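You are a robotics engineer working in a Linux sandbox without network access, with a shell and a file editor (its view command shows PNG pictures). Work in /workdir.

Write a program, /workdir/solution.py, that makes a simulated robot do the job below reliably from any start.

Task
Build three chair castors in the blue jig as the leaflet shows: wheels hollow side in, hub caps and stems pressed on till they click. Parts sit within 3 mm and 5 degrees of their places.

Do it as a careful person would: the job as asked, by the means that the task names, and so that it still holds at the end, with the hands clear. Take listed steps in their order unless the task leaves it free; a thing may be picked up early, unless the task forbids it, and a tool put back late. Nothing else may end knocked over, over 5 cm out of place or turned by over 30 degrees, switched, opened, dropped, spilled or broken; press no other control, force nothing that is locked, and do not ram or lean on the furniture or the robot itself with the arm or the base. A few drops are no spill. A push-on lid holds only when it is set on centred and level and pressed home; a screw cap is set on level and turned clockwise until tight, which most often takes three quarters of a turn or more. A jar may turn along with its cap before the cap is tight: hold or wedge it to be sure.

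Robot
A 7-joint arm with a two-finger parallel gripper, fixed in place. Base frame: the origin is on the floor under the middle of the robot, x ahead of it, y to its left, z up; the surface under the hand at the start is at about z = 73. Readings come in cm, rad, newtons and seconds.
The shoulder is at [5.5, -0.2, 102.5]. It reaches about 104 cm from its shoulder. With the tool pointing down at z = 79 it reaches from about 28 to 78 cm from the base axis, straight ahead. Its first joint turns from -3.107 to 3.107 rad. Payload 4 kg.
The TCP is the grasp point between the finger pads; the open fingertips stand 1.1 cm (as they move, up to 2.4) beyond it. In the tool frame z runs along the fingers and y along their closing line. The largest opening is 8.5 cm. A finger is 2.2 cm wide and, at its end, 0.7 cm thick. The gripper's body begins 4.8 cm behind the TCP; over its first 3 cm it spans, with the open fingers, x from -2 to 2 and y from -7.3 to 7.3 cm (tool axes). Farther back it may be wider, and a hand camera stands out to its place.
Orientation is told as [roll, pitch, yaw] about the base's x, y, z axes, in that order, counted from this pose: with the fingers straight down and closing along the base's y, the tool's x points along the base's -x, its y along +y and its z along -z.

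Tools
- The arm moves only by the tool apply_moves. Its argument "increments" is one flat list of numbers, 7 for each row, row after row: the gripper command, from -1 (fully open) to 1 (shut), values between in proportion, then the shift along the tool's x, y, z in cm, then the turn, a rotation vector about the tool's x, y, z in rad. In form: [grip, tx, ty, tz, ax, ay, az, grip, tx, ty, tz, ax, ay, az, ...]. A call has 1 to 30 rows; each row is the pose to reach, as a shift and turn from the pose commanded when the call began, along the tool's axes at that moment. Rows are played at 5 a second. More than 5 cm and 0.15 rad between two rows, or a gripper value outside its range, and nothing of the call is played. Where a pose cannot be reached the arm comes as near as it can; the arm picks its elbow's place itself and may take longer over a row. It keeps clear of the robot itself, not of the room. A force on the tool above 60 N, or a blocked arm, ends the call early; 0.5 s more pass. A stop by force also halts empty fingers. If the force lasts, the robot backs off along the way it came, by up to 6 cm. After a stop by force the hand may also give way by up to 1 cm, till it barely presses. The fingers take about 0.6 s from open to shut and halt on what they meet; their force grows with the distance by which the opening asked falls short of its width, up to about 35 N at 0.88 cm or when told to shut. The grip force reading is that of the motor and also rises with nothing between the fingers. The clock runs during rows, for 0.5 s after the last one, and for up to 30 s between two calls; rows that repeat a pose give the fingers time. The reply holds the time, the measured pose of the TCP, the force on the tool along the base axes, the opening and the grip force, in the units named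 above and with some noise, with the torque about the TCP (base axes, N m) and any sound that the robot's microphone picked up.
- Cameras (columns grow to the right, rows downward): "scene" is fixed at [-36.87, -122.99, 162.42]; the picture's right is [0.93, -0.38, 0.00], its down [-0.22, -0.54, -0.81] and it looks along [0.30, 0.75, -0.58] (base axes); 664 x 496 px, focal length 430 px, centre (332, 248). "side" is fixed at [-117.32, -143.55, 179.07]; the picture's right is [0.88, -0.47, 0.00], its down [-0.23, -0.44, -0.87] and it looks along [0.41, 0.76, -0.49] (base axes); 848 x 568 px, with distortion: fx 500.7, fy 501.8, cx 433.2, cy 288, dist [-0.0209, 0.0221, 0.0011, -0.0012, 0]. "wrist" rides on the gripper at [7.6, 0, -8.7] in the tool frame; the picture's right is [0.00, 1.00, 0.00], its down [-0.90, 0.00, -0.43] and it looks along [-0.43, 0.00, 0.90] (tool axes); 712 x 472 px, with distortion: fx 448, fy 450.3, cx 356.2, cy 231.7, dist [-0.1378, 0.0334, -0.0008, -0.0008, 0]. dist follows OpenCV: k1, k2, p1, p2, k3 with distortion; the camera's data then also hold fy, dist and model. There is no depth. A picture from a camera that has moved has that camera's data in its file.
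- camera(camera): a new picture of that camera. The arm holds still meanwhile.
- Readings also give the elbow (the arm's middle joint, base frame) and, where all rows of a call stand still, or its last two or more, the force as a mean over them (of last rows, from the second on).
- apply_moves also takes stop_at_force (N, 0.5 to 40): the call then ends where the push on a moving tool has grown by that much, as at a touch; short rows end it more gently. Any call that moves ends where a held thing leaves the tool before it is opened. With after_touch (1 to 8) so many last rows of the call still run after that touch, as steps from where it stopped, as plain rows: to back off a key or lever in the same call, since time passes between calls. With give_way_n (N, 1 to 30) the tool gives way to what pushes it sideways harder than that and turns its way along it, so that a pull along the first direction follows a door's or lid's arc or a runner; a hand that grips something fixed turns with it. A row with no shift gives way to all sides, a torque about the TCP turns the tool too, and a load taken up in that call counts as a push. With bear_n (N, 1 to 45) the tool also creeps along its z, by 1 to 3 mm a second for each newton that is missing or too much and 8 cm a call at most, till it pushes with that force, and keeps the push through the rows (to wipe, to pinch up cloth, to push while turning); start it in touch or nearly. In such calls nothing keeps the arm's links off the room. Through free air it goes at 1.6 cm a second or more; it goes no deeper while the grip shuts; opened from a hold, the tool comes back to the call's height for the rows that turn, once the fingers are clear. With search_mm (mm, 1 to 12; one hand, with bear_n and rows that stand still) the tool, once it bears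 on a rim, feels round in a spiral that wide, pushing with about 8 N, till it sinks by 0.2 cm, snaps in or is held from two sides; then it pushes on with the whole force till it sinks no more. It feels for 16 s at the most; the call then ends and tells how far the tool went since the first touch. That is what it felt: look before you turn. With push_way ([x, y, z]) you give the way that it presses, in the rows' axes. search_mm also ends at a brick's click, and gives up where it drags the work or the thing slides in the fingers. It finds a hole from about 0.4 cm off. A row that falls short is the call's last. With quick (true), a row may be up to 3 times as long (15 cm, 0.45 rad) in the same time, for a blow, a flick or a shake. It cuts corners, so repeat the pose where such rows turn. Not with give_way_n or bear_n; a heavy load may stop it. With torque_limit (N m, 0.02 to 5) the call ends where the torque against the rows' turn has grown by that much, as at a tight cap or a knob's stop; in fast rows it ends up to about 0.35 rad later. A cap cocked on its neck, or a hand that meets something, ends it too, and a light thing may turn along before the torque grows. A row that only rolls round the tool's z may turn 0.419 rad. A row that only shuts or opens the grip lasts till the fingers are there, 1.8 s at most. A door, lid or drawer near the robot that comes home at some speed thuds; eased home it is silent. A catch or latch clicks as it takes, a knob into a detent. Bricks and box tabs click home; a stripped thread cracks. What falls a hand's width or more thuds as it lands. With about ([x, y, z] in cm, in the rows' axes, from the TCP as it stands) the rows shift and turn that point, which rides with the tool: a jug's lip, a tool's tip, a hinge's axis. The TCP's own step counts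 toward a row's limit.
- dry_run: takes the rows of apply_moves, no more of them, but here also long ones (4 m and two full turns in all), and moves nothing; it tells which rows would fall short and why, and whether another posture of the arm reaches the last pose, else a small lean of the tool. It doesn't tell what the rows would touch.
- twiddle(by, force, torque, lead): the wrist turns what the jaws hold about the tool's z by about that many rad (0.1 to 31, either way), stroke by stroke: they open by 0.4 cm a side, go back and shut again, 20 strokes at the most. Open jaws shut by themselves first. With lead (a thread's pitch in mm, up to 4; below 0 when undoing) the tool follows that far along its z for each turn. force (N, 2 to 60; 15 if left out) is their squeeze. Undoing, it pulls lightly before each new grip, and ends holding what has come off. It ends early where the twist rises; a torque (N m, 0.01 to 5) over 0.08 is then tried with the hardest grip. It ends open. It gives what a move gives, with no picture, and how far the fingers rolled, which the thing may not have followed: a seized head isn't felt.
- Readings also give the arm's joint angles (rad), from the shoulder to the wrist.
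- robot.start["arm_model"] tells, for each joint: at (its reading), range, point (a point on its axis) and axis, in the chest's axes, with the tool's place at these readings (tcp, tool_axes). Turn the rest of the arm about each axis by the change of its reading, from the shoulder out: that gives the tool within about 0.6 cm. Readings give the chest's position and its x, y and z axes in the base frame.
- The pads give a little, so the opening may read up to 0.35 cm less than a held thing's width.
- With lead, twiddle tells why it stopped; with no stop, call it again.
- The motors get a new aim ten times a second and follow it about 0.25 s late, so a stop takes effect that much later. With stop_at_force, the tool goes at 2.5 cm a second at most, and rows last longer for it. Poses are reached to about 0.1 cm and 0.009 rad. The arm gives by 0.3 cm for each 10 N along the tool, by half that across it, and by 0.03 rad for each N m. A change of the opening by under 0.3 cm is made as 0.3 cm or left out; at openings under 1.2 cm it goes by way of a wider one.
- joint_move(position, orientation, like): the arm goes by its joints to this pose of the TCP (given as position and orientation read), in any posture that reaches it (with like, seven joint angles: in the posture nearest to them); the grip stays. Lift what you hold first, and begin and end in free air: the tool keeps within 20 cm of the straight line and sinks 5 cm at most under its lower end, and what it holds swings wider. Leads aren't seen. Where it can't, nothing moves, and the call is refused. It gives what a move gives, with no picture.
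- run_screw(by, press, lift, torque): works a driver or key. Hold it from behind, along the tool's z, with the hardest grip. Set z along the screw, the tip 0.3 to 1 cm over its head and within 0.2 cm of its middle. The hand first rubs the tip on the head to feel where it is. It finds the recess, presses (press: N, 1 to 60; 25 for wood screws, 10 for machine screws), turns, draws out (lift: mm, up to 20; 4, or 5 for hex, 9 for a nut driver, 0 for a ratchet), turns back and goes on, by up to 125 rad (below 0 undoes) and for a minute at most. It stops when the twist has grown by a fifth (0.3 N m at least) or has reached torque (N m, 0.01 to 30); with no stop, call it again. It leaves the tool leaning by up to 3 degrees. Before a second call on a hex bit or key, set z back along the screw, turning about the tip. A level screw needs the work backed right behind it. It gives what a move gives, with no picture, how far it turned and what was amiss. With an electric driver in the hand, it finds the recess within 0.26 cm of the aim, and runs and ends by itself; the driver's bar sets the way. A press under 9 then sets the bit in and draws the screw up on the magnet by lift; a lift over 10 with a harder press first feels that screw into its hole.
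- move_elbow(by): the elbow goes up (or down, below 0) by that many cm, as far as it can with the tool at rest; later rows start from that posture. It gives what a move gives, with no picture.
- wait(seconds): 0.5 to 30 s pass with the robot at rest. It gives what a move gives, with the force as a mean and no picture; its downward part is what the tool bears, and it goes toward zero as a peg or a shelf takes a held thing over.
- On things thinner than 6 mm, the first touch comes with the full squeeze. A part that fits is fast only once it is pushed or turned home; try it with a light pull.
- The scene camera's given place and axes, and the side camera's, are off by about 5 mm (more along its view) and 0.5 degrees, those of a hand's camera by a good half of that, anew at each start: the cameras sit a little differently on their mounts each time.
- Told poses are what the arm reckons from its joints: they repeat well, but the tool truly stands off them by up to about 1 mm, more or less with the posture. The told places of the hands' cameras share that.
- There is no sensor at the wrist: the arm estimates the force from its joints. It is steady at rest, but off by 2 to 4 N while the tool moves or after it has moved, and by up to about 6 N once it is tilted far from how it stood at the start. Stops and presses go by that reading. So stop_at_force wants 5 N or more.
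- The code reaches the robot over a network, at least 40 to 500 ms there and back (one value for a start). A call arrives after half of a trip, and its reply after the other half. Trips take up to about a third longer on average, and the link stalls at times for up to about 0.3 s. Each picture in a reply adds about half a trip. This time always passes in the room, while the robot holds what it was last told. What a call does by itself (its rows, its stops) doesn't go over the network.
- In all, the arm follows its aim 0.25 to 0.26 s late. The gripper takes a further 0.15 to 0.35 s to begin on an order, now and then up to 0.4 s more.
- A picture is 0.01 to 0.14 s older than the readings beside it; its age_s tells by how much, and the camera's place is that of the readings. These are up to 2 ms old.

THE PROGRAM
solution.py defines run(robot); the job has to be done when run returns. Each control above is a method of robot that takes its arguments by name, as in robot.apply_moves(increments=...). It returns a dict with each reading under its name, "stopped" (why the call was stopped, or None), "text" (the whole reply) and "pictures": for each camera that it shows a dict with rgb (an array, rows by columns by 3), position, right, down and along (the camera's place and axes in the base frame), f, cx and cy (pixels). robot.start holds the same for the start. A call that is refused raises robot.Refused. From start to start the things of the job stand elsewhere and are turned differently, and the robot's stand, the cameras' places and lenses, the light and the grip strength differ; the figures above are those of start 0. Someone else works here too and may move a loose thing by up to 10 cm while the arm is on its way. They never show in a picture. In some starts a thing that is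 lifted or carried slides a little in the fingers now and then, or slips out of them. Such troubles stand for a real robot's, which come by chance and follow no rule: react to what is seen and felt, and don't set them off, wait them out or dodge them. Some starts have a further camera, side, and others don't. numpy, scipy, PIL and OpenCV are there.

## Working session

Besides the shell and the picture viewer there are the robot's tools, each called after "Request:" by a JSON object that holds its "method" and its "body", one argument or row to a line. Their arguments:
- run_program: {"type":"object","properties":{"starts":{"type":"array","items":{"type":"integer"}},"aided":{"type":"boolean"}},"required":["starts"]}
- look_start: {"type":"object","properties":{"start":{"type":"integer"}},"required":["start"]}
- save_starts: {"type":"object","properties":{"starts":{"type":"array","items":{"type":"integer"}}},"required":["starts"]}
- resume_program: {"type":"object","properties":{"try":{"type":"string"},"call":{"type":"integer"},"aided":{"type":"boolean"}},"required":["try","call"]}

Start 0 reads:
time: 0.0
position: [23.97, -39.22, 106.41]
orientation: [0.0, 0.0, 0.0]
wrist_force: [0.0, 0.0, 0.0]
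wrist_torque: [0.0, 0.0, 0.0]
gripper_width: 8.52
grasp_force: 0.1
joint angles: [-1.087, 0.291, 0.079, 1.452, -0.023, 1.4, -1.976]
elbow: [11.23, -11.02, 142.79]
chest position: [0.0, -0.01, 102.48]
chest axes: [[1.0, 0.0, 0.0], [0.0, 1.0, 0.0], [0.0, 0.0, 1.0]]
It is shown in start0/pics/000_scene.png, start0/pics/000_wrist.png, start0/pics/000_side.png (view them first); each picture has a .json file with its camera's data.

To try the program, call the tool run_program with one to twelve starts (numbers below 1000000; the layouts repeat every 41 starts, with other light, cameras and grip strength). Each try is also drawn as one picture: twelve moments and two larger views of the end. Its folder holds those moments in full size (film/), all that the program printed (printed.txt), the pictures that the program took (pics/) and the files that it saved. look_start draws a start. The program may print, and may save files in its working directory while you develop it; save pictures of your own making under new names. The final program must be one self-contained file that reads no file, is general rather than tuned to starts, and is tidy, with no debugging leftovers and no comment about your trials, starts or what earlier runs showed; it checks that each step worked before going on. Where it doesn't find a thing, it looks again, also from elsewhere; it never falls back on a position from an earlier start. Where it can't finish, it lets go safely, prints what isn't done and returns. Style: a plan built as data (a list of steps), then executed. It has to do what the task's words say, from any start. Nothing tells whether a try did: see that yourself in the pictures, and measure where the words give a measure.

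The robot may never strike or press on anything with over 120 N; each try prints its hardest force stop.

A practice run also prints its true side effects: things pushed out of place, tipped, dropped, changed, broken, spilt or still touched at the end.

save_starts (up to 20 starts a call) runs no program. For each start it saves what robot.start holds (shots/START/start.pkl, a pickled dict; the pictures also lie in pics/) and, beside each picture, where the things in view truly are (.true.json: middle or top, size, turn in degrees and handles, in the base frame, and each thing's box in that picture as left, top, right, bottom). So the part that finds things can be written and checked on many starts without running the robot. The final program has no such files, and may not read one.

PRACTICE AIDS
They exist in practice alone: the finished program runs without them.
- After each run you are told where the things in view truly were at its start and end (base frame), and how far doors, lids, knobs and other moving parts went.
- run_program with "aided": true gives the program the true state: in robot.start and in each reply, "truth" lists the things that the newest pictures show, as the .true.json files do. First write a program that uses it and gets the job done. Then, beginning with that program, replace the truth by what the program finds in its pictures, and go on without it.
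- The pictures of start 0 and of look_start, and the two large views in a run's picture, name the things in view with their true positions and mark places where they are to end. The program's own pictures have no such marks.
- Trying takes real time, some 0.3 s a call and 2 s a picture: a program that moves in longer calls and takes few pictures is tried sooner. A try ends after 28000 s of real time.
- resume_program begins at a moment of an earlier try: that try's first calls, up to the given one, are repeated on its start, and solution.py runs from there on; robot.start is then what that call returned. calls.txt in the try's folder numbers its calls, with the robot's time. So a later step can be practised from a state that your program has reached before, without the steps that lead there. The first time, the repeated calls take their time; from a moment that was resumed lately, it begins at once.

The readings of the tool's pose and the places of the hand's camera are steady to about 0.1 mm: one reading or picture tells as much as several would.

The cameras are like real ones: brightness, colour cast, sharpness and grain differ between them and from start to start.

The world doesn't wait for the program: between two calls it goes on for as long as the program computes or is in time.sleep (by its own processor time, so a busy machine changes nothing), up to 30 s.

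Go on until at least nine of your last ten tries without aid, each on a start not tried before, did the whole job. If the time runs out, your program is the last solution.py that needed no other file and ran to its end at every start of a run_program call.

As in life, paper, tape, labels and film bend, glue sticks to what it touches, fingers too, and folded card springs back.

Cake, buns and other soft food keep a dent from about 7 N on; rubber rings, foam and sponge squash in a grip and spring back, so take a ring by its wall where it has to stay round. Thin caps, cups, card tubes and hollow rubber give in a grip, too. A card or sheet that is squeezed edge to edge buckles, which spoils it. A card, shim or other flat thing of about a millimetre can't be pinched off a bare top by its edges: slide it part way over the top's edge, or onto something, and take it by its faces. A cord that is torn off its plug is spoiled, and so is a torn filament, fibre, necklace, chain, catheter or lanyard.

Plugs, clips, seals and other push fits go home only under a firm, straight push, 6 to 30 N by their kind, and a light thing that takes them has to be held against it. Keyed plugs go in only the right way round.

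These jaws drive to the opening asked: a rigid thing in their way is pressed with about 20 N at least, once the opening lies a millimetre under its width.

```bash
cd /workdir; ls -laR . | head -50; cat start0/pics/*.json; nproc; free -g; python3 -V
```

```text
.:
total 16
drwxr-xr-x  4 agent agent 4096 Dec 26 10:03 .
drwxr-xr-x 22 root  root  4096 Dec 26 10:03 ..
drwxr-xr-x  2 agent agent 4096 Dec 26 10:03 pics
drwxr-xr-x  3 agent agent 4096 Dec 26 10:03 start0

./pics:
total 8
drwxr-xr-x 2 agent agent 4096 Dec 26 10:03 .
drwxr-xr-x 4 agent agent 4096 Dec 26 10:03 ..

./start0:
total 12
drwxr-xr-x 3 agent agent 4096 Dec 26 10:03 .
drwxr-xr-x 4 agent agent 4096 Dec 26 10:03 ..
drwxr-xr-x 2 agent agent 4096 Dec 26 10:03 pics

./start0/pics:
total 1452
drwxr-xr-x 2 agent agent   4096 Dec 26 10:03 .
drwxr-xr-x 3 agent agent   4096 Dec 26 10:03 ..
-rw-r--r-- 1 agent agent    196 Jan  1  1970 000_scene.json
-rw-r--r-- 1 agent agent 390976 Jan  1  1970 000_scene.png
-rw-r--r-- 1 agent agent    275 Jan  1  1970 000_side.json
-rw-r--r-- 1 agent agent 595014 Jan  1  1970 000_side.png
-rw-r--r-- 1 agent agent    273 Jan  1  1970 000_wrist.json
-rw-r--r-- 1 agent agent 474353 Jan  1  1970 000_wrist.png
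{"position": [-36.87, -122.99, 162.42], "right": [0.927, -0.375, 0.0], "down": [-0.2192, -0.542, -0.8113], "along": [0.3042, 0.7521, -0.5847], "f": 430.1, "cx": 332.0, "cy": 248.0, "age_s": 0.035}{"position": [-117.32, -143.55, 179.07], "right": [0.88, -0.475, 0.0], "down": [-0.235, -0.4353, -0.8691], "along": [0.4128, 0.7648, -0.4947], "f": 500.7, "cx": 433.2, "cy": 288.0, "fy": 501.8, "dist": [-0.0209, 0.0221, 0.0011, -0.0012, 0], "model": "radial", "age_s": 0.042}{"position": [16.35, -39.26, 115.26], "right": [0.0017, 1.0, 0.0003], "down": [0.9024, -0.0016, 0.431], "along": [0.431, -0.0004, -0.9024], "f": 448.0, "cx": 356.2, "cy": 231.7, "fy": 450.3, "dist": [-0.1378, 0.0334, -0.0008, -0.0008, 0], "model": "radial", "age_s": 0.042}2
               total        used        free      shared  buff/cache   available
Mem:               3           0           3           0           0           3
Swap:              0           0           0
Python 3.13.15
```

View /workdir/start0/pics/000_scene.png

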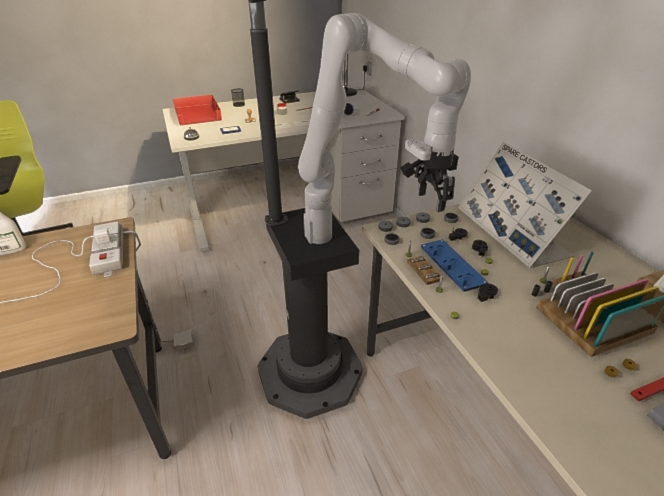

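View /workdir/start0/pics/000_wrist.png

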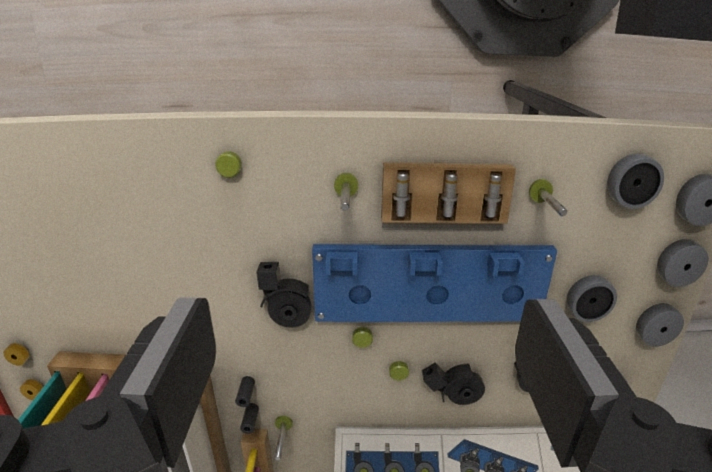

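View /workdir/start0/pics/000_side.png

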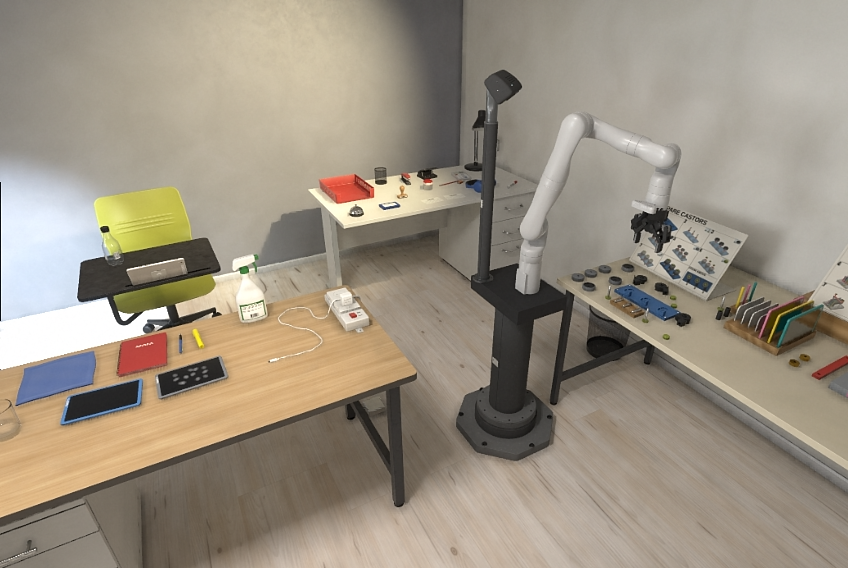

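Request:
{"method": "look_start", "body": {
  "start": 0
}}

```text
time: 0.0
position: [23.97, -39.22, 106.41]
orientation: [0.0, 0.0, 0.0]
wrist_force: [0.0, 0.0, 0.0]
wrist_torque: [0.0, 0.0, 0.0]
gripper_width: 8.52
grasp_force: 0.1
joint angles: [-1.087, 0.291, 0.079, 1.452, -0.023, 1.4, -1.976]
elbow: [11.23, -11.02, 142.79]
chest position: [0.0, -0.01, 102.48]
chest axes: [[1.0, 0.0, 0.0], [0.0, 1.0, 0.0], [0.0, 0.0, 1.0]]
pictures: runs/001_start0/pics/000_scene.png, runs/001_start0/pics/000_wrist.png, runs/001_start0/pics/000_side.png
```

Request:
{"method": "save_starts", "body": {
  "starts": [0,1,2,3,4,5,6,7,8,9,10,11,12,13,14,15,16,17,18,19]
}}

```text
shots/0: start.pkl, 
shots/1: start.pkl, 
shots/2: start.pkl, 
shots/3: start.pkl, 
shots/4: start.pkl, 
shots/5: start.pkl, 
shots/6: start.pkl, 
shots/7: start.pkl, 
shots/8: start.pkl, 
shots/9: start.pkl, 
shots/10: start.pkl, 
shots/11: start.pkl, 
shots/12: start.pkl, 
shots/13: start.pkl, 
shots/14: start.pkl, 
shots/15: start.pkl, 
shots/16: start.pkl, 
shots/17: start.pkl, 
shots/18: start.pkl, 
shots/19: start.pkl, 
```

```bash
cd /workdir; ls -R shots/0 runs; cat shots/0/pics/000_wrist.true.json; echo; python3 -c "
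import pickle
d=pickle.load(open('shots/0/start.pkl','rb'))
for k,v in d.items():
    if k=='pictures':
        for c,p in v.items(): print(c,{a:(b if a!='rgb' else b.shape) for a,b in p.items()})
    else: print(k,repr(v))
"; pip list 2>/dev/null
```

```text
runs:
001_start0

runs/001_start0:
pics

runs/001_start0/pics:
000_scene.json
000_scene.png
000_side.json
000_side.png
000_wrist.json
000_wrist.png

shots/0:
pics
start.pkl

shots/0/pics:
000_scene.json
000_scene.png
000_side.json
000_side.png
000_wrist.json
000_wrist.png

stopped None
text 'time: 0.0\nposition: [23.97, -39.22, 106.41]\norientation: [0.0, 0.0, 0.0]\nwrist_force: [0.0, 0.0, 0.0]\nwrist_torque: [0.0, 0.0, 0.0]\ngripper_width: 8.52\ngrasp_force: 0.1\njoint angles: [-1.087, 0.291, 0.079, 1.452, -0.023, 1.4, -1.976]\nelbow: [11.23, -11.02, 142.79]\nchest position: [0.0, -0.01, 102.48]\nchest axes: [[1.0, 0.0, 0.0], [0.0, 1.0, 0.0], [0.0, 0.0, 1.0]]'
time 0.0
position [23.97, -39.22, 106.41]
orientation [0.0, 0.0, 0.0]
wrist_force [0.0, 0.0, 0.0]
wrist_torque [0.0, 0.0, 0.0]
gripper_width 8.52
grasp_force 0.1
joint angles [-1.087, 0.291, 0.079, 1.452, -0.023, 1.4, -1.976]
elbow [11.23, -11.02, 142.79]
chest position [0.0, -0.01, 102.48]
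chest axes [[1.0, 0.0, 0.0], [0.0, 1.0, 0.0], [0.0, 0.0, 1.0]]
scene {'position': array([ -36.87, -122.99,  162.42]), 'right': array([ 0.927, -0.375,  0.   ]), 'down': array([-0.2192, -0.542 , -0.8113]), 'along': array([ 0.3042,  0.7521, -0.5847]), 'f': 430.1, 'cx': 332.0, 'cy': 248.0, 'age_s': 0.035, 'rgb': (496, 664, 3)}
wrist {'position': array([ 16.35, -39.26, 115.26]), 'right': array([1.7e-03, 1.0e+00, 3.0e-04]), 'down': array([ 0.9024, -0.0016,  0.431 ]), 'along': array([ 4.310e-01, -4.000e-04, -9.024e-01]), 'f': 448.0, 'cx': 356.2, 'cy': 231.7, 'fy': 450.3, 'dist': array([-0.1378,  0.0334, -0.0008, -0.0008,  0.    ]), 'model': 'radial', 'age_s': 0.042, 'rgb': (472, 712, 3)}
side {'position': array([-117.32, -143.55,  179.07]), 'right': array([ 0.88 , -0.475,  0.   ]), 'down': array([-0.235 , -0.4353, -0.8691]), 'along': array([ 0.4128,  0.7648, -0.4947]), 'f': 500.7, 'cx': 433.2, 'cy': 288.0, 'fy': 501.8, 'dist': array([-0.0209,  0.0221,  0.0011, -0.0012,  0.    ]), 'model': 'radial', 'age_s': 0.042, 'rgb': (568, 848, 3)}
arm_model {'at': [-1.08699, 0.29217, 0.07941, 1.45176, -0.02339, 1.39906, -1.97519], 'range': [[-3.05433, 3.05433], [-2.19911, 2.19911], [-3.05433, 3.05433], [0.03491, 2.53073], [-3.05433, 3.05433], [-2.04204, 2.04204], [-3.05433, 3.05433]], 'point': [[6.0, 0.0, -12.84], [5.52, -0.25, 0.0], [7.78, -5.91, 20.15], [11.18, -11.02, 40.28], [19.83, -29.65, 36.69], [23.95, -39.24, 34.88], [23.97, -39.23, 18.13]], 'axis': [[0.0, 0.0, 1.0], [0.8853, 0.4651, 0.0], [-0.134, 0.255, -0.9576], [0.9178, 0.3964, -0.0228], [-0.3871, 0.906, 0.1714], [0.9196, 0.3929, 0.0002], [0.0, -0.0005, 1.0]], 'slides': [False, False, False, False, False, False, False], 'tcp': [23.97, -39.22, 3.93], 'tool_axes': [[-1.0, 0.0007, 0.0], [0.0007, 1.0, 0.0005], [0.0, 0.0005, -1.0]]}cat: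 shots/0/pics/000_wrist.true.json: No such file or directory
```

View /workdir/runs/001_start0/pics/000_wrist.png

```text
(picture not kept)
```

```bash
cd /workdir; find shots -name '*true*' | head; mkdir -p v; cat > mont.py <<'E'
import sys,cv2,numpy as np
def mont(files,out,cols=2,scale=1.0,labels=None):
    ims=[cv2.imread(f) if isinstance(f,str) else f for f in files]
    ims=[cv2.resize(i,None,fx=scale,fy=scale,interpolation=cv2.INTER_CUBIC if scale>1 else cv2.INTER_AREA) for i in ims]
    h=max(i.shape[0] for i in ims); w=max(i.shape[1] for i in ims)
    rows=(len(ims)+cols-1)//cols
    M=np.zeros((rows*h,cols*w,3),np.uint8)
    for k,i in enumerate(ims):
        r,c=divmod(k,cols); M[r*h:r*h+i.shape[0],c*w:c*w+i.shape[1]]=i
        t=labels[k] if labels else (files[k].replace('/pics','')[-28:] if isinstance(files[k],str) else str(k))
        cv2.putText(M,str(t),(c*w+4,r*h+14),0,0.45,(0,0,255),1)
    cv2.imwrite(out,M)
if __name__=='__main__':
    mont(sys.argv[4:],sys.argv[1],int(sys.argv[2]),float(sys.argv[3]))
E
python3 mont.py v/a.png 3 0.9 shots/{1,2,3,4,5,6,7,8,9}/pics/000_wrist.png
python3 mont.py v/b.png 3 0.9 shots/{10,11,12,13,14,15,16,17,18}/pics/000_wrist.png
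python3 mont.py v/c.png 3 0.9 shots/{1,2,3,4,5,6,7,8,9}/pics/000_scene.png
python3 -c "
import pickle
for s in range(20):
    d=pickle.load(open(f'shots/{s}/start.pkl','rb'))
    p=d['pictures']['wrist']
    print(s,d['position'],d['orientation'],d['chest position'],list(d['pictures']),p['rgb'].shape,p['f'],p.get('dist'),d['joint angles'], d['gripper_width'])
import scipy,cv2,numpy; print(scipy.__version__,cv2.__version__,numpy.__version__)
"
```

```text
0 [23.97, -39.22, 106.41] [0.0, 0.0, 0.0] [0.0, -0.01, 102.48] ['scene', 'wrist', 'side'] (472, 712, 3) 448.0 [-0.1378  0.0334 -0.0008 -0.0008  0.    ] [-1.087, 0.291, 0.079, 1.452, -0.023, 1.4, -1.976] 8.52
1 [9.41, -41.37, 106.83] [0.0, 0.0, 0.002] [-0.01, 0.01, 102.48] ['scene', 'wrist', 'side'] (472, 712, 3) 448.0 [-0.1378  0.0334 -0.0008 -0.0008  0.    ] [-1.485, 0.253, 0.009, 1.491, -0.002, 1.398, -1.646] 8.51
2 [-6.52, -45.73, 101.63] [0.0, -0.002, 0.0] [0.01, -0.01, 102.47] ['scene', 'wrist', 'side'] (472, 712, 3) 448.0 [-0.1378  0.0334 -0.0008 -0.0008  0.    ] [-1.827, 0.419, 0.023, 1.421, -0.01, 1.302, -1.292] 8.51
3 [0.86, -45.93, 101.69] [0.002, -0.002, 0.0] [0.01, -0.01, 102.49] ['scene', 'wrist', 'side'] (472, 712, 3) 448.0 [-0.1378  0.0334 -0.0008 -0.0008  0.    ] [-1.679, 0.391, 0.01, 1.461, -0.005, 1.29, -1.45] 8.53
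4 [-16.2, -39.3, 102.91] [0.0, 0.0, 0.002] [0.02, 0.0, 102.49] ['scene', 'wrist', 'side'] (472, 712, 3) 448.0 [-0.1378  0.0334 -0.0008 -0.0008  0.    ] [-2.089, 0.358, 0.0, 1.471, -0.002, 1.312, -1.051] 8.52
5 [23.36, -36.13, 98.46] [0.002, 0.002, 0.004] [0.0, 0.01, 102.47] ['scene', 'wrist', 'side'] (472, 712, 3) 448.0 [-0.1378  0.0334 -0.0008 -0.0008  0.    ] [-1.096, 0.281, 0.038, 1.733, -0.01, 1.129, -2.0] 8.51
6 [52.54, 13.88, 97.99] [0.0, 0.0, 0.0] [0.0, 0.02, 102.47] ['scene', 'wrist', 'side'] (472, 712, 3) 448.0 [-0.1378  0.0334 -0.0008 -0.0008  0.    ] [-0.215, 0.625, -0.873, 1.436, 0.482, 1.306, 2.452] 8.51
7 [52.82, -12.83, 101.91] [0.0, -0.002, 0.0] [-0.02, -0.01, 102.5] ['scene', 'wrist', 'side'] (472, 712, 3) 448.0 [-0.1378  0.0334 -0.0008 -0.0008  0.    ] [0.129, 0.483, 0.648, 1.391, -0.291, 1.361, -2.62] 8.53
8 [35.54, -29.15, 107.59] [0.0, -0.003, -0.002] [-0.01, -0.01, 102.49] ['scene', 'wrist', 'side'] (472, 712, 3) 448.0 [-0.1378  0.0334 -0.0008 -0.0008  0.    ] [-0.745, 0.248, 0.052, 1.473, -0.016, 1.419, -2.344] 8.52
9 [-4.91, -37.31, 105.72] [0.0, 0.0, 0.0] [-0.01, -0.01, 102.47] ['scene', 'wrist', 'side'] (472, 712, 3) 448.0 [-0.1378  0.0334 -0.0008 -0.0008  0.    ] [-1.852, 0.197, 0.007, 1.6, -0.002, 1.344, -1.281] 8.53
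10 [26.71, -36.89, 104.73] [0.001, 0.0, 0.0] [0.0, -0.02, 102.5] ['scene', 'wrist', 'side'] (472, 712, 3) 448.0 [-0.1378  0.0334 -0.0008 -0.0008  0.    ] [-0.988, 0.281, 0.101, 1.522, -0.03, 1.34, -2.049] 8.51
11 [54.06, 5.67, 99.5] [0.0, 0.0, 0.0] [-0.01, -0.0, 102.49] ['scene', 'wrist', 'side'] (472, 712, 3) 448.0 [-0.1378  0.0334 -0.0008 -0.0008  0.    ] [-0.419, 0.63, -0.944, 1.41, 0.51, 1.358, 2.602] 8.51
12 [38.77, -24.78, 101.77] [0.0, 0.0, 0.0] [0.01, 0.0, 102.49] ['scene', 'wrist', 'side'] (472, 712, 3) 448.0 [-0.1378  0.0334 -0.0008 -0.0008  0.    ] [-0.4, 0.276, 0.33, 1.639, -0.093, 1.243, -2.395] 8.51
13 [-7.31, -36.86, 108.48] [0.0, 0.0, 0.002] [-0.01, 0.0, 102.48] ['scene', 'wrist', 'side'] (472, 712, 3) 448.0 [-0.1378  0.0334 -0.0008 -0.0008  0.    ] [-1.895, 0.192, 0.031, 1.517, -0.005, 1.433, -1.215] 8.53
14 [27.91, -36.46, 106.26] [0.002, 0.0, 0.0] [0.0, -0.01, 102.48] ['scene', 'wrist', 'side'] (472, 712, 3) 448.0 [-0.1378  0.0334 -0.0008 -0.0008  0.    ] [-1.018, 0.281, 0.021, 1.473, -0.005, 1.389, -2.103] 8.53
15 [42.87, -27.65, 106.97] [0.0, 0.0, 0.0] [-0.0, -0.0, 102.49] ['scene', 'wrist', 'side'] (472, 712, 3) 448.0 [-0.1378  0.0334 -0.0008 -0.0008  0.    ] [-0.358, 0.372, 0.44, 1.346, -0.157, 1.457, -2.353] 8.52
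16 [29.05, -35.63, 108.6] [0.0, 0.0, 0.0] [0.01, 0.0, 102.47] ['scene', 'wrist', 'side'] (472, 712, 3) 448.0 [-0.1378  0.0334 -0.0008 -0.0008  0.    ] [-0.997, 0.269, 0.003, 1.412, -0.002, 1.461, -2.142] 8.51
17 [29.31, -35.41, 101.26] [0.0, 0.0, 0.0] [-0.01, 0.01, 102.47] ['scene', 'wrist', 'side'] (472, 712, 3) 448.0 [-0.1378  0.0334 -0.0008 -0.0008  0.    ] [-0.988, 0.307, 0.007, 1.599, -0.003, 1.236, -2.147] 8.51
18 [22.19, -37.58, 107.17] [-0.002, 0.0, -0.002] [0.01, -0.01, 102.48] ['scene', 'wrist', 'side'] (472, 712, 3) 448.0 [-0.1378  0.0334 -0.0008 -0.0008  0.    ] [-1.157, 0.237, 0.014, 1.501, -0.003, 1.401, -1.972] 8.51
19 [31.8, -33.24, 106.43] [0.0, 0.0, 0.002] [0.0, 0.0, 102.48] ['scene', 'wrist', 'side'] (472, 712, 3) 448.0 [-0.1378  0.0334 -0.0008 -0.0008  0.    ] [-0.909, 0.267, 0.007, 1.485, -0.002, 1.389, -2.225] 8.5
1.16.1 4.12.0 2.3.5
```

View /workdir/v/a.png

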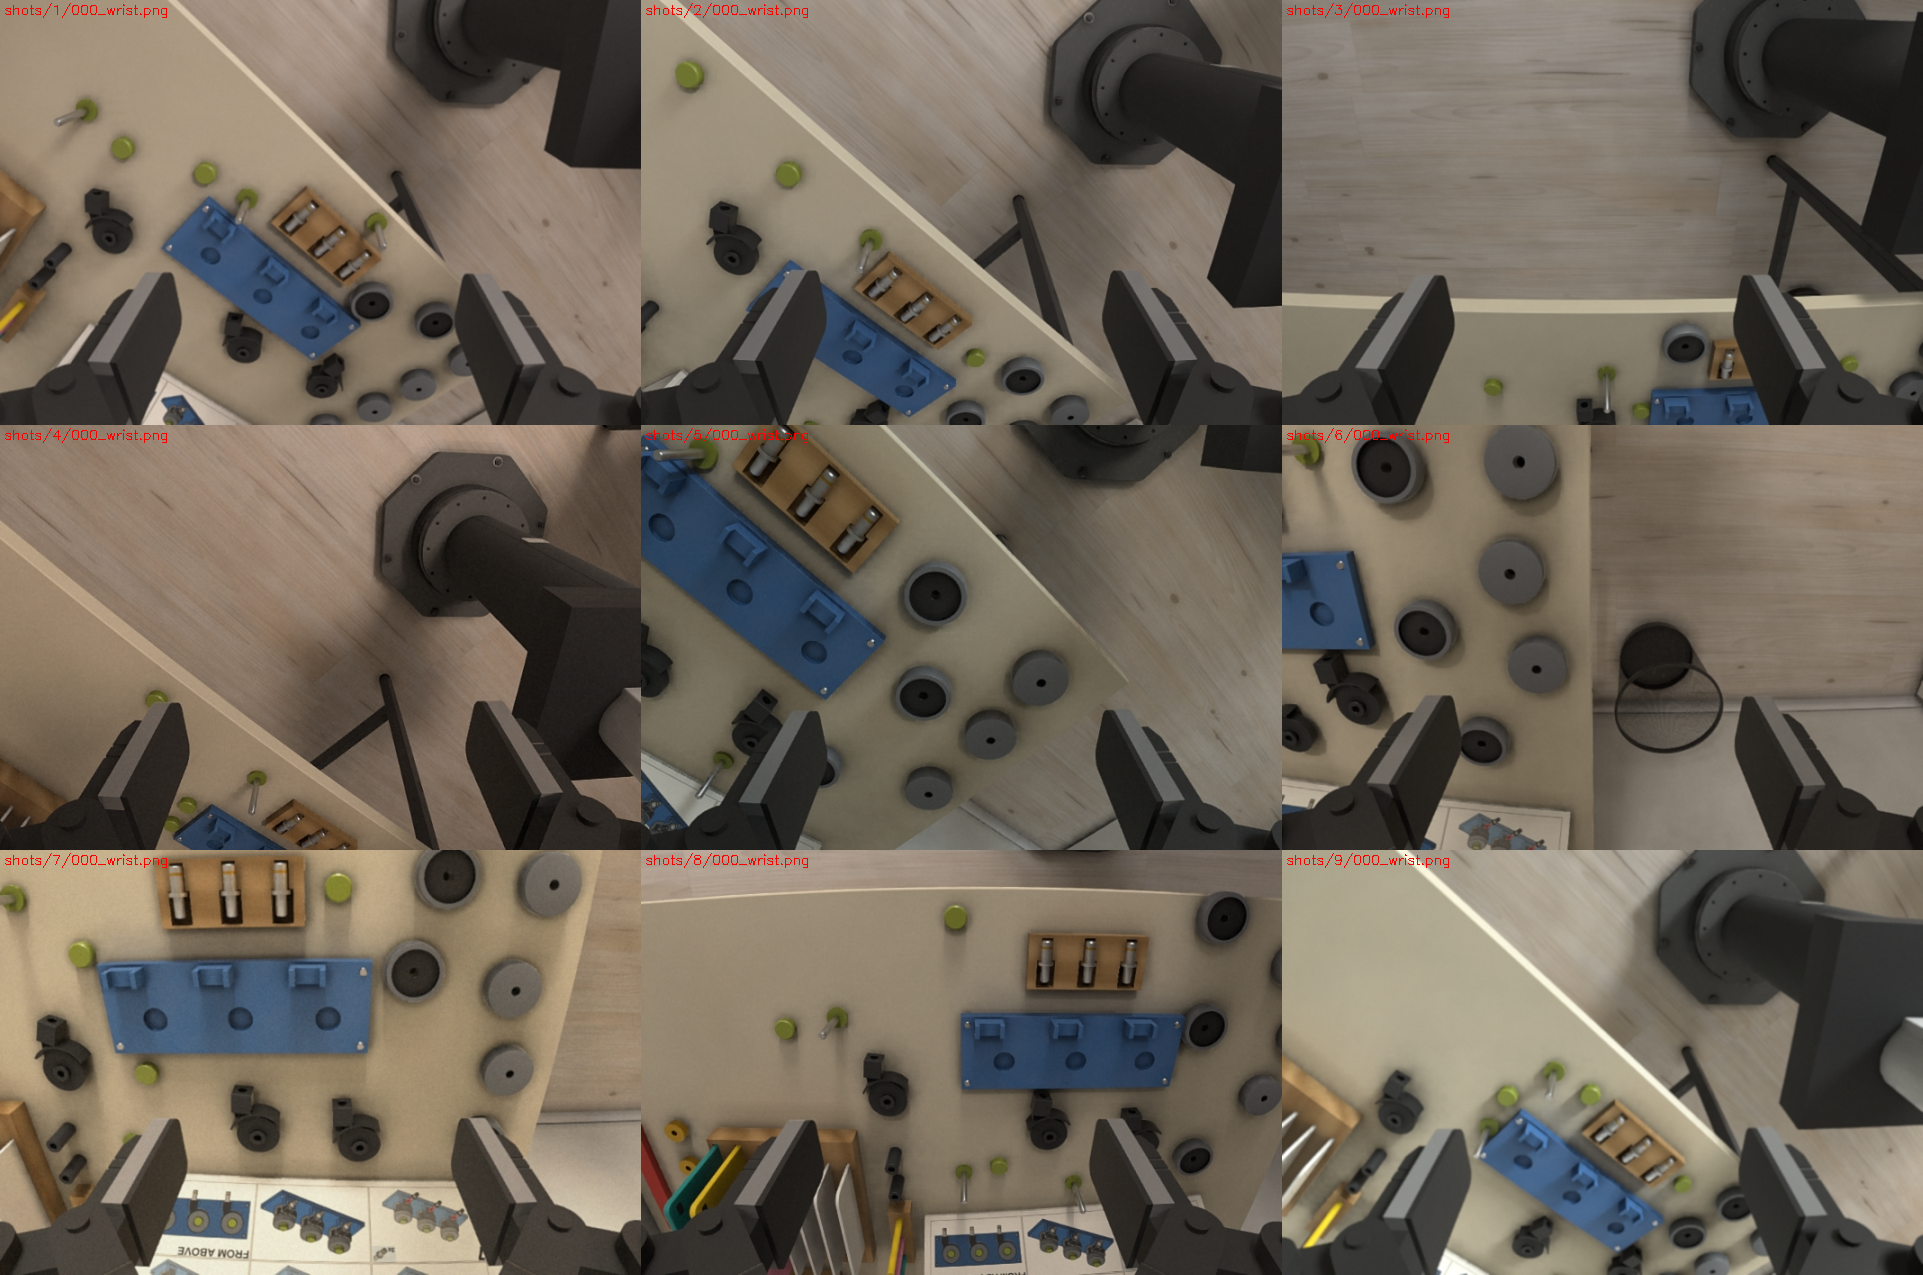

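View /workdir/v/b.png

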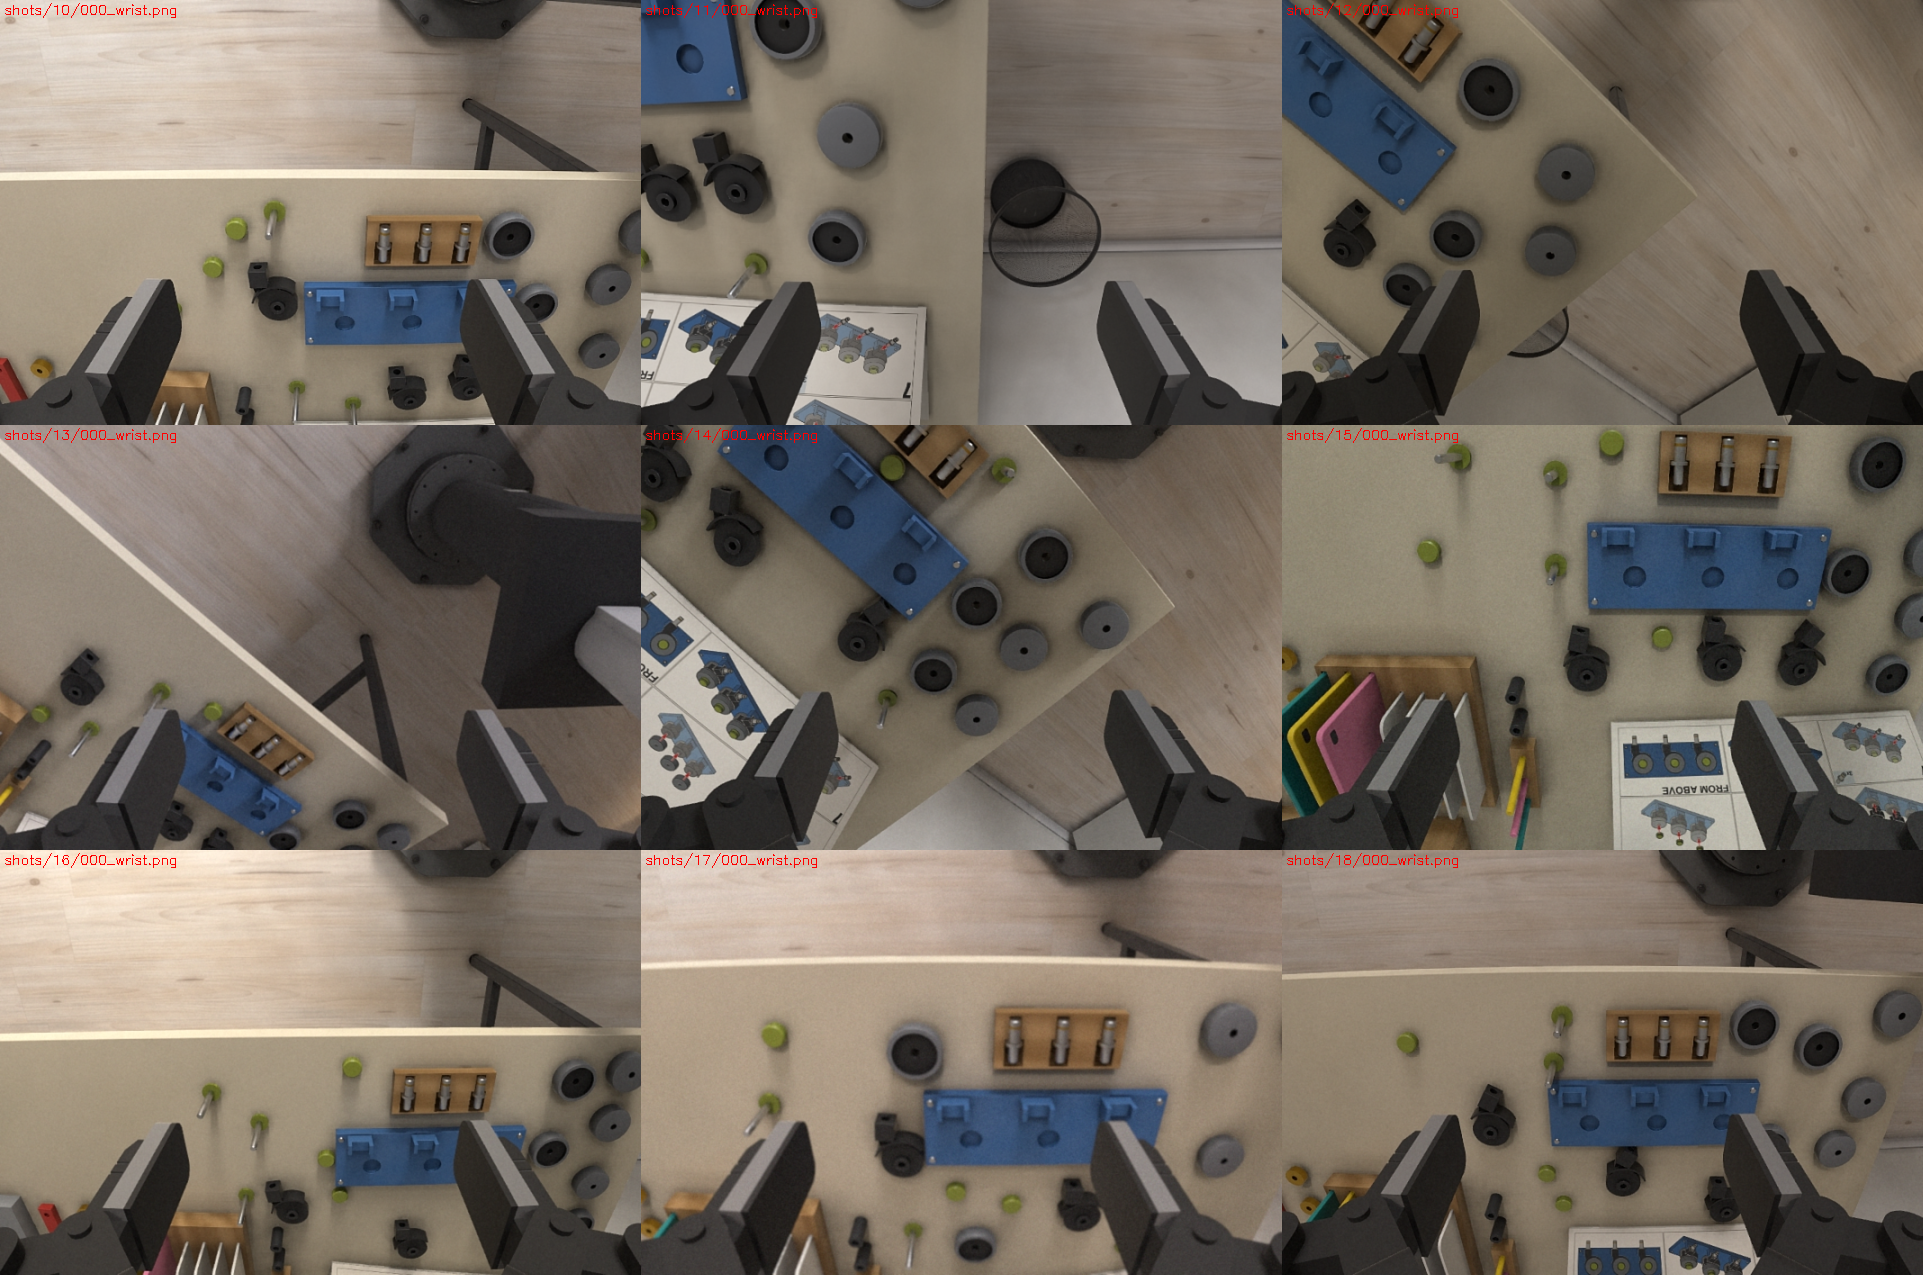

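View /workdir/v/c.png

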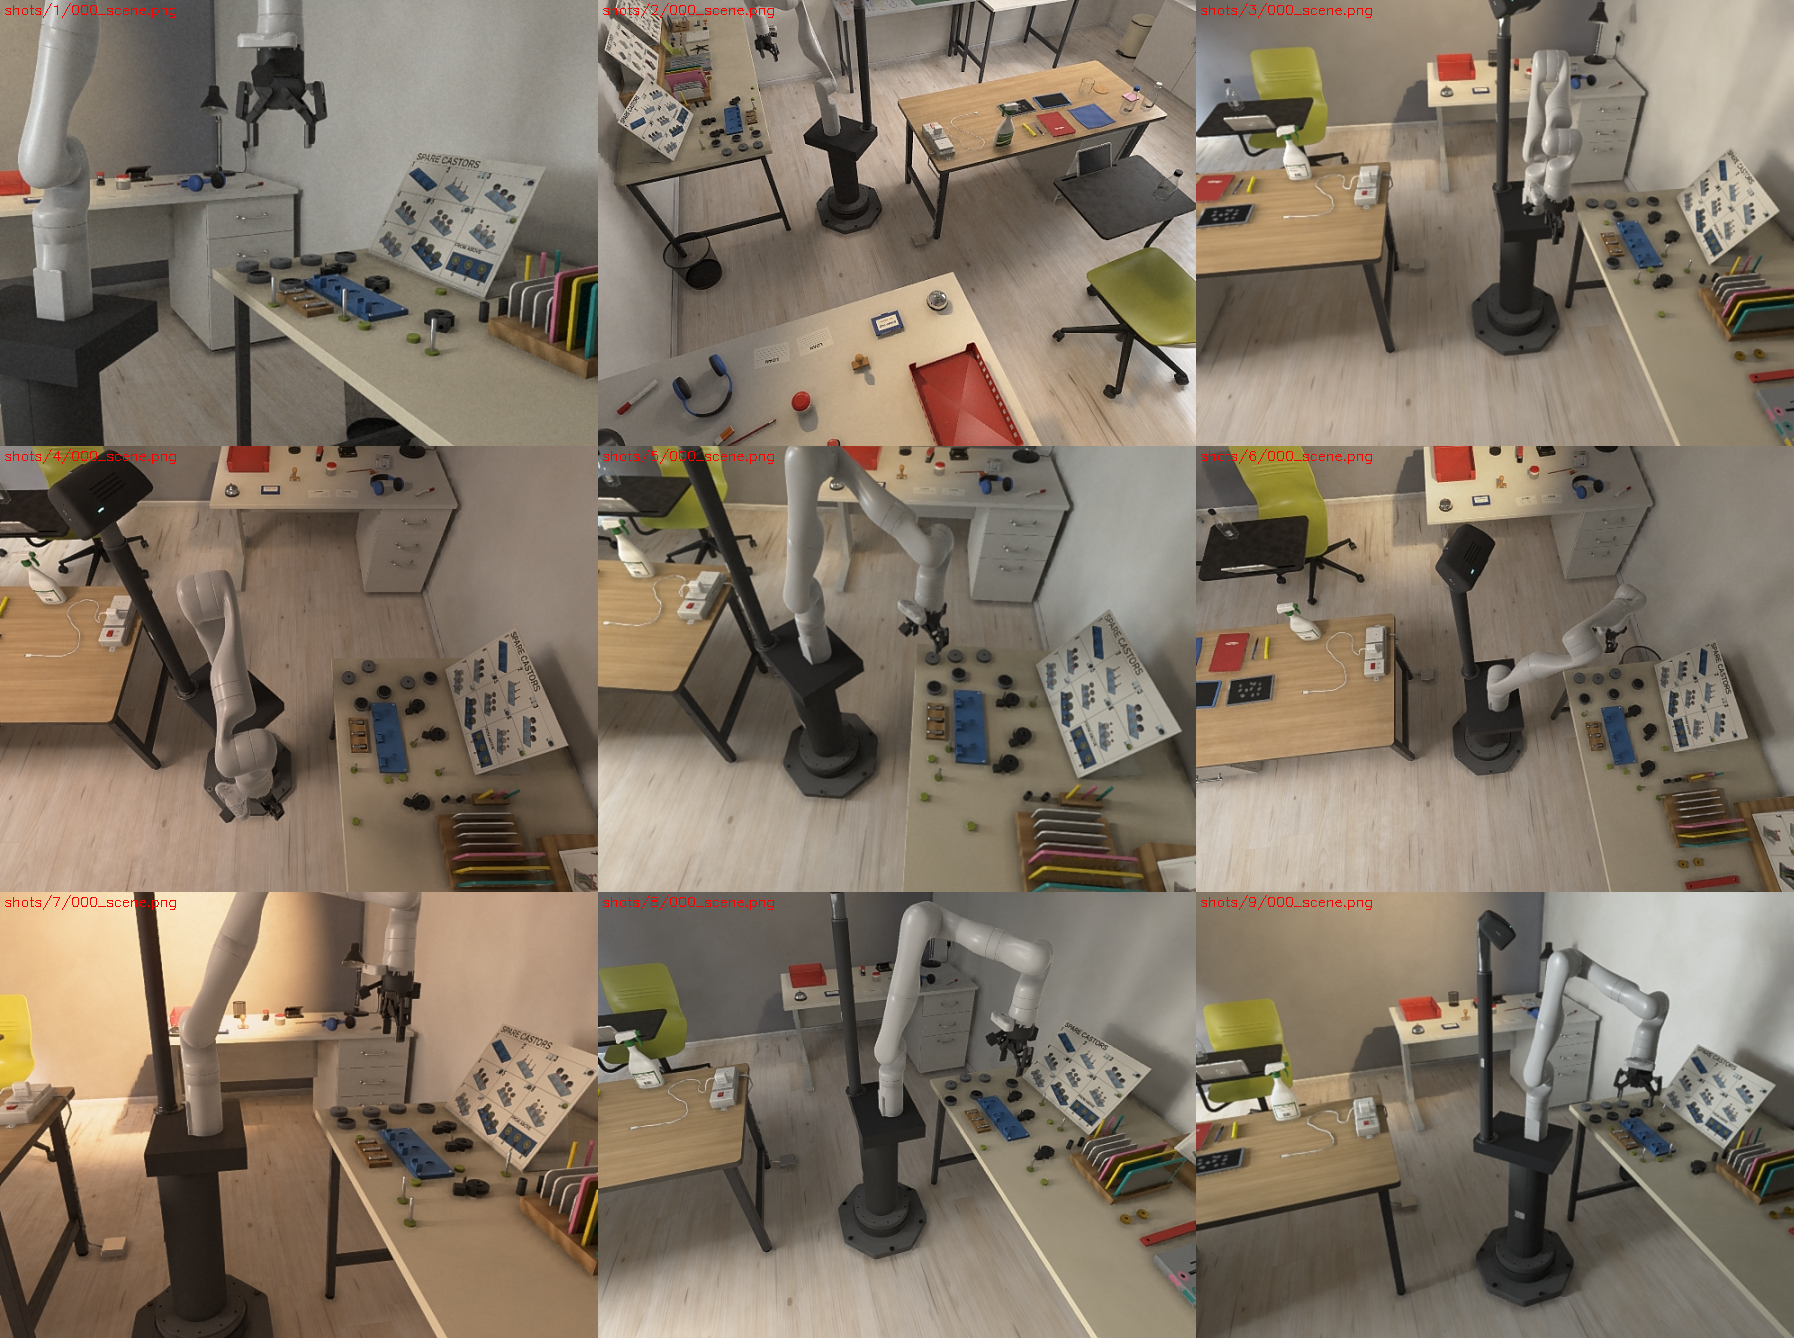

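```bash
cd /workdir; cat > base.py <<'E'
import numpy as np, cv2, pickle, json
from scipy.spatial.transform import Rotation as Rot
R0=np.diag([-1.,1.,-1.])
def rot_of(rpy): return Rot.from_euler('xyz',rpy).as_matrix()@R0
def rpy_of(R): return Rot.from_matrix(R@R0).as_euler('xyz')
class Arm:
    def __init__(s,robot):
        s.r=robot; s.last=robot.start; s.p=np.array(s.last['position'],float); s.R=rot_of(s.last['orientation']); s.g=-1.; s.n=0
    def go(s,p,R=None,g=None,step=4.0,hold=0,**kw):
        p=np.array(p,float); R=s.R if R is None else R
        if g is not None: s.g=g
        while True:
            d=s.R.T@(p-s.p); w=Rot.from_matrix(s.R.T@R).as_rotvec()
            n=max(1,int(np.ceil(max(np.linalg.norm(d)/step,np.linalg.norm(w)/0.14))))
            m=min(n,30-hold)
            rows=[[s.g,*(d*k/n),*(w*k/n)] for k in range(1,m+1)]
            rows+= [rows[-1]]*hold
            s.last=s.r.apply_moves(increments=[float(x) for r in rows for x in r],**kw)
            if s.last['stopped']:
                print('STOP',s.last['text'])
                s.p=np.array(s.last['position']); s.R=rot_of(s.last['orientation']); return s.last
            s.p=s.p+s.R@(d*m/n); s.R=s.R@Rot.from_rotvec(w*m/n).as_matrix()
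            if m==n: return s.last
    def pic(s,name=None,cam='wrist'):
        r=s.r.camera(camera=cam); p=r['pictures'][cam]
        name=name or f'p{s.n:03d}'; s.n+=1
        pickle.dump(r,open(name+'.pkl','wb'))
        return p
    def view(s,target,dist,yaw,tilt):
        "camera looks at target from dist; tilt = camera axis from vertical, toward yaw"
        R=rot_of([0,-(tilt-np.arcsin(0.43)),yaw])
        al=R@np.array([-0.43,0,0.903]); c=np.array(target)-dist*al
        return s.go(c-R@np.array([7.6,0,-8.7]),R,hold=2)
E
cat > probe.py <<'E'
def run(robot):
    print({k:v for k,v in robot.start.items() if k not in('pictures','text')})
    print([x for x in dir(robot) if not x.startswith('_')])
    a=Arm(robot)
    r=a.view([76,-24,86],42,0,0.85); print(r['text'], r.keys(), r['pictures'].keys()); a.pic()
    print(a.last.get('truth'))
    for t in ([80,-34,92],[80,-16,92],[72,-16,80],[72,-34,80]):
        a.view(t,26,0,0.85); a.pic()
    a.go([45,-25,105],rot_of([0,0,0]))
    a.view([43,-30,73],35,0,0.0); a.pic()
    a.view([43,-30,73],22,0,0.44); a.pic()
E
cat base.py probe.py > solution.py
```

```text
(no output)
```

Request:
{"method": "run_program", "body": {
  "starts": [0],
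  "aided": true
}}

```text
start 0: the program ran to its end; ended at 21 s after 15 calls; force stops 0; side effects: none; picture: runs/003_start0/film.png
truly, at the start (base frame, cm): 
truly, at the end (base frame, cm): 
{'stopped': None, 'time': 0.0, 'position': [23.97, -39.22, 106.41], 'orientation': [0.0, 0.0, 0.0], 'wrist_force': [0.0, 0.0, 0.0], 'wrist_torque': [0.0, 0.0, 0.0], 'gripper_width': 8.52, 'grasp_force': 0.1, 'joint angles': [-1.087, 0.291, 0.079, 1.452, -0.023, 1.4, -1.976], 'elbow': [11.23, -11.02, 142.79], 'chest position': [0.0, -0.01, 102.48], 'chest axes': [[1.0, 0.0, 0.0], [0.0, 1.0, 0.0], [0.0, 0.0, 1.0]], 'truth': [], 'arm_model': {'at': [-1.08699, 0.29217, 0.07941, 1.45176, -0.02339, 1.39906, -1.97519], 'range': [[-3.05433, 3.05433], [-2.19911, 2.19911], [-3.05433, 3.05433], [0.03491, 2.53073], [-3.05433, 3.05433], [-2.04204, 2.04204], [-3.05433, 3.05433]], 'point': [[6.0, 0.0, -12.84], [5.52, -0.25, 0.0], [7.78, -5.91, 20.15], [11.18, -11.02, 40.28], [19.83, -29.65, 36.69], [23.95, -39.24, 34.88], [23.97, -39.23, 18.13]], 'axis': [[0.0, 0.0, 1.0], [0.8853, 0.4651, 0.0], [-0.134, 0.255, -0.9576], [0.9178, 0.3964, -0.0228], [-0.3871, 0.906, 0.1714], [0.9196, 0.3929, 0.0002], [0.0, -0.0005, 1.0]], 'slides': [False, False, False, False, False, False, False], 'tcp': [23.97, -39.22, 3.93], 'tool_axes': [[-1.0, 0.0007, 0.0], [0.0007, 1.0, 0.0005], [0.0, 0.0005, -1.0]]}}
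['Refused', 'start']
time: 2.9
position: [54.87, -23.97, 108.75]
orientation: [-0.004, -0.405, -0.002]
wrist_force: [-0.2, -0.1, 0.5]
mean force: [0.43, -0.03, 0.49]
wrist_torque: [-0.05, -0.01, 0.01]
gripper_width: 8.52
grasp_force: 0.2
joint angles: [-0.649, 0.312, -0.098, 1.431, -0.204, 1.059, -2.513]
elbow: [15.91, -8.19, 142.5]
joints allow a turn about the tool's z of: [0.698, -6.283]
chest position: [0.0, -0.01, 102.48]
chest axes: [[1.0, 0.0, 0.0], [0.0, 1.0, 0.0], [0.0, 0.0, 1.0]] dict_keys(['stopped', 'text', 'time', 'position', 'orientation', 'wrist_force', 'mean force', 'wrist_torque', 'gripper_width', 'grasp_force', 'joint angles', 'elbow', "joints allow a turn about the tool's z of", 'chest position', 'chest axes', 'truth', 'pictures']) dict_keys([])
[]
```

```bash
cd /workdir; ls -R runs/003_start0; cat runs/003_start0/calls.txt | cut -c1-200; python3 -c "
import cv2,glob,mont
fs=sorted(glob.glob('runs/003_start0/pics/*wrist.png'))
print(fs)
ims=[cv2.rotate(cv2.imread(f),cv2.ROTATE_180) for f in fs]
mont.mont(ims[-7:-6],'v/a.png',1,2.0)
mont.mont(ims[-6:-2],'v/b.png',2,1.35)
mont.mont(fs[-2:],'v/c.png',1,1.8)
"
```

```text
runs/003_start0:
calls.txt
film
film.png
p000.pkl
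p001.pkl
p002.pkl
p003.pkl
p004.pkl
p005.pkl
p006.pkl
pics
printed.txt
solution.py

runs/003_start0/film:
00_0s.png
01_0s.png
02_6s.png
03_6s.png
04_6s.png
05_11s.png
06_11s.png
07_16s.png
08_16s.png
09_16s.png
10_21s.png
11_21s.png

runs/003_start0/pics:
000_scene.json
000_scene.png
000_side.json
000_side.png
000_wrist.json
000_wrist.png
002_wrist.json
002_wrist.png
005_wrist.json
005_wrist.png
007_wrist.json
007_wrist.png
010_wrist.json
010_wrist.png
012_wrist.json
012_wrist.png
016_wrist.json
016_wrist.png
018_wrist.json
018_wrist.png
1 2.9 s apply_moves
2 3.2 s camera
3 5.6 s apply_moves
4 6.0 s camera
5 8.3 s apply_moves
6 8.7 s camera
7 10.8 s apply_moves
8 11.1 s camera
9 13.4 s apply_moves
10 13.7 s camera
11 15.9 s apply_moves
12 17.9 s apply_moves
13 18.2 s camera
14 20.6 s apply_moves
15 20.9 s camera
['runs/003_start0/pics/000_wrist.png', 'runs/003_start0/pics/002_wrist.png', 'runs/003_start0/pics/005_wrist.png', 'runs/003_start0/pics/007_wrist.png', 'runs/003_start0/pics/010_wrist.png', 'runs/003_start0/pics/012_wrist.png', 'runs/003_start0/pics/016_wrist.png', 'runs/003_start0/pics/018_wrist.png']
```

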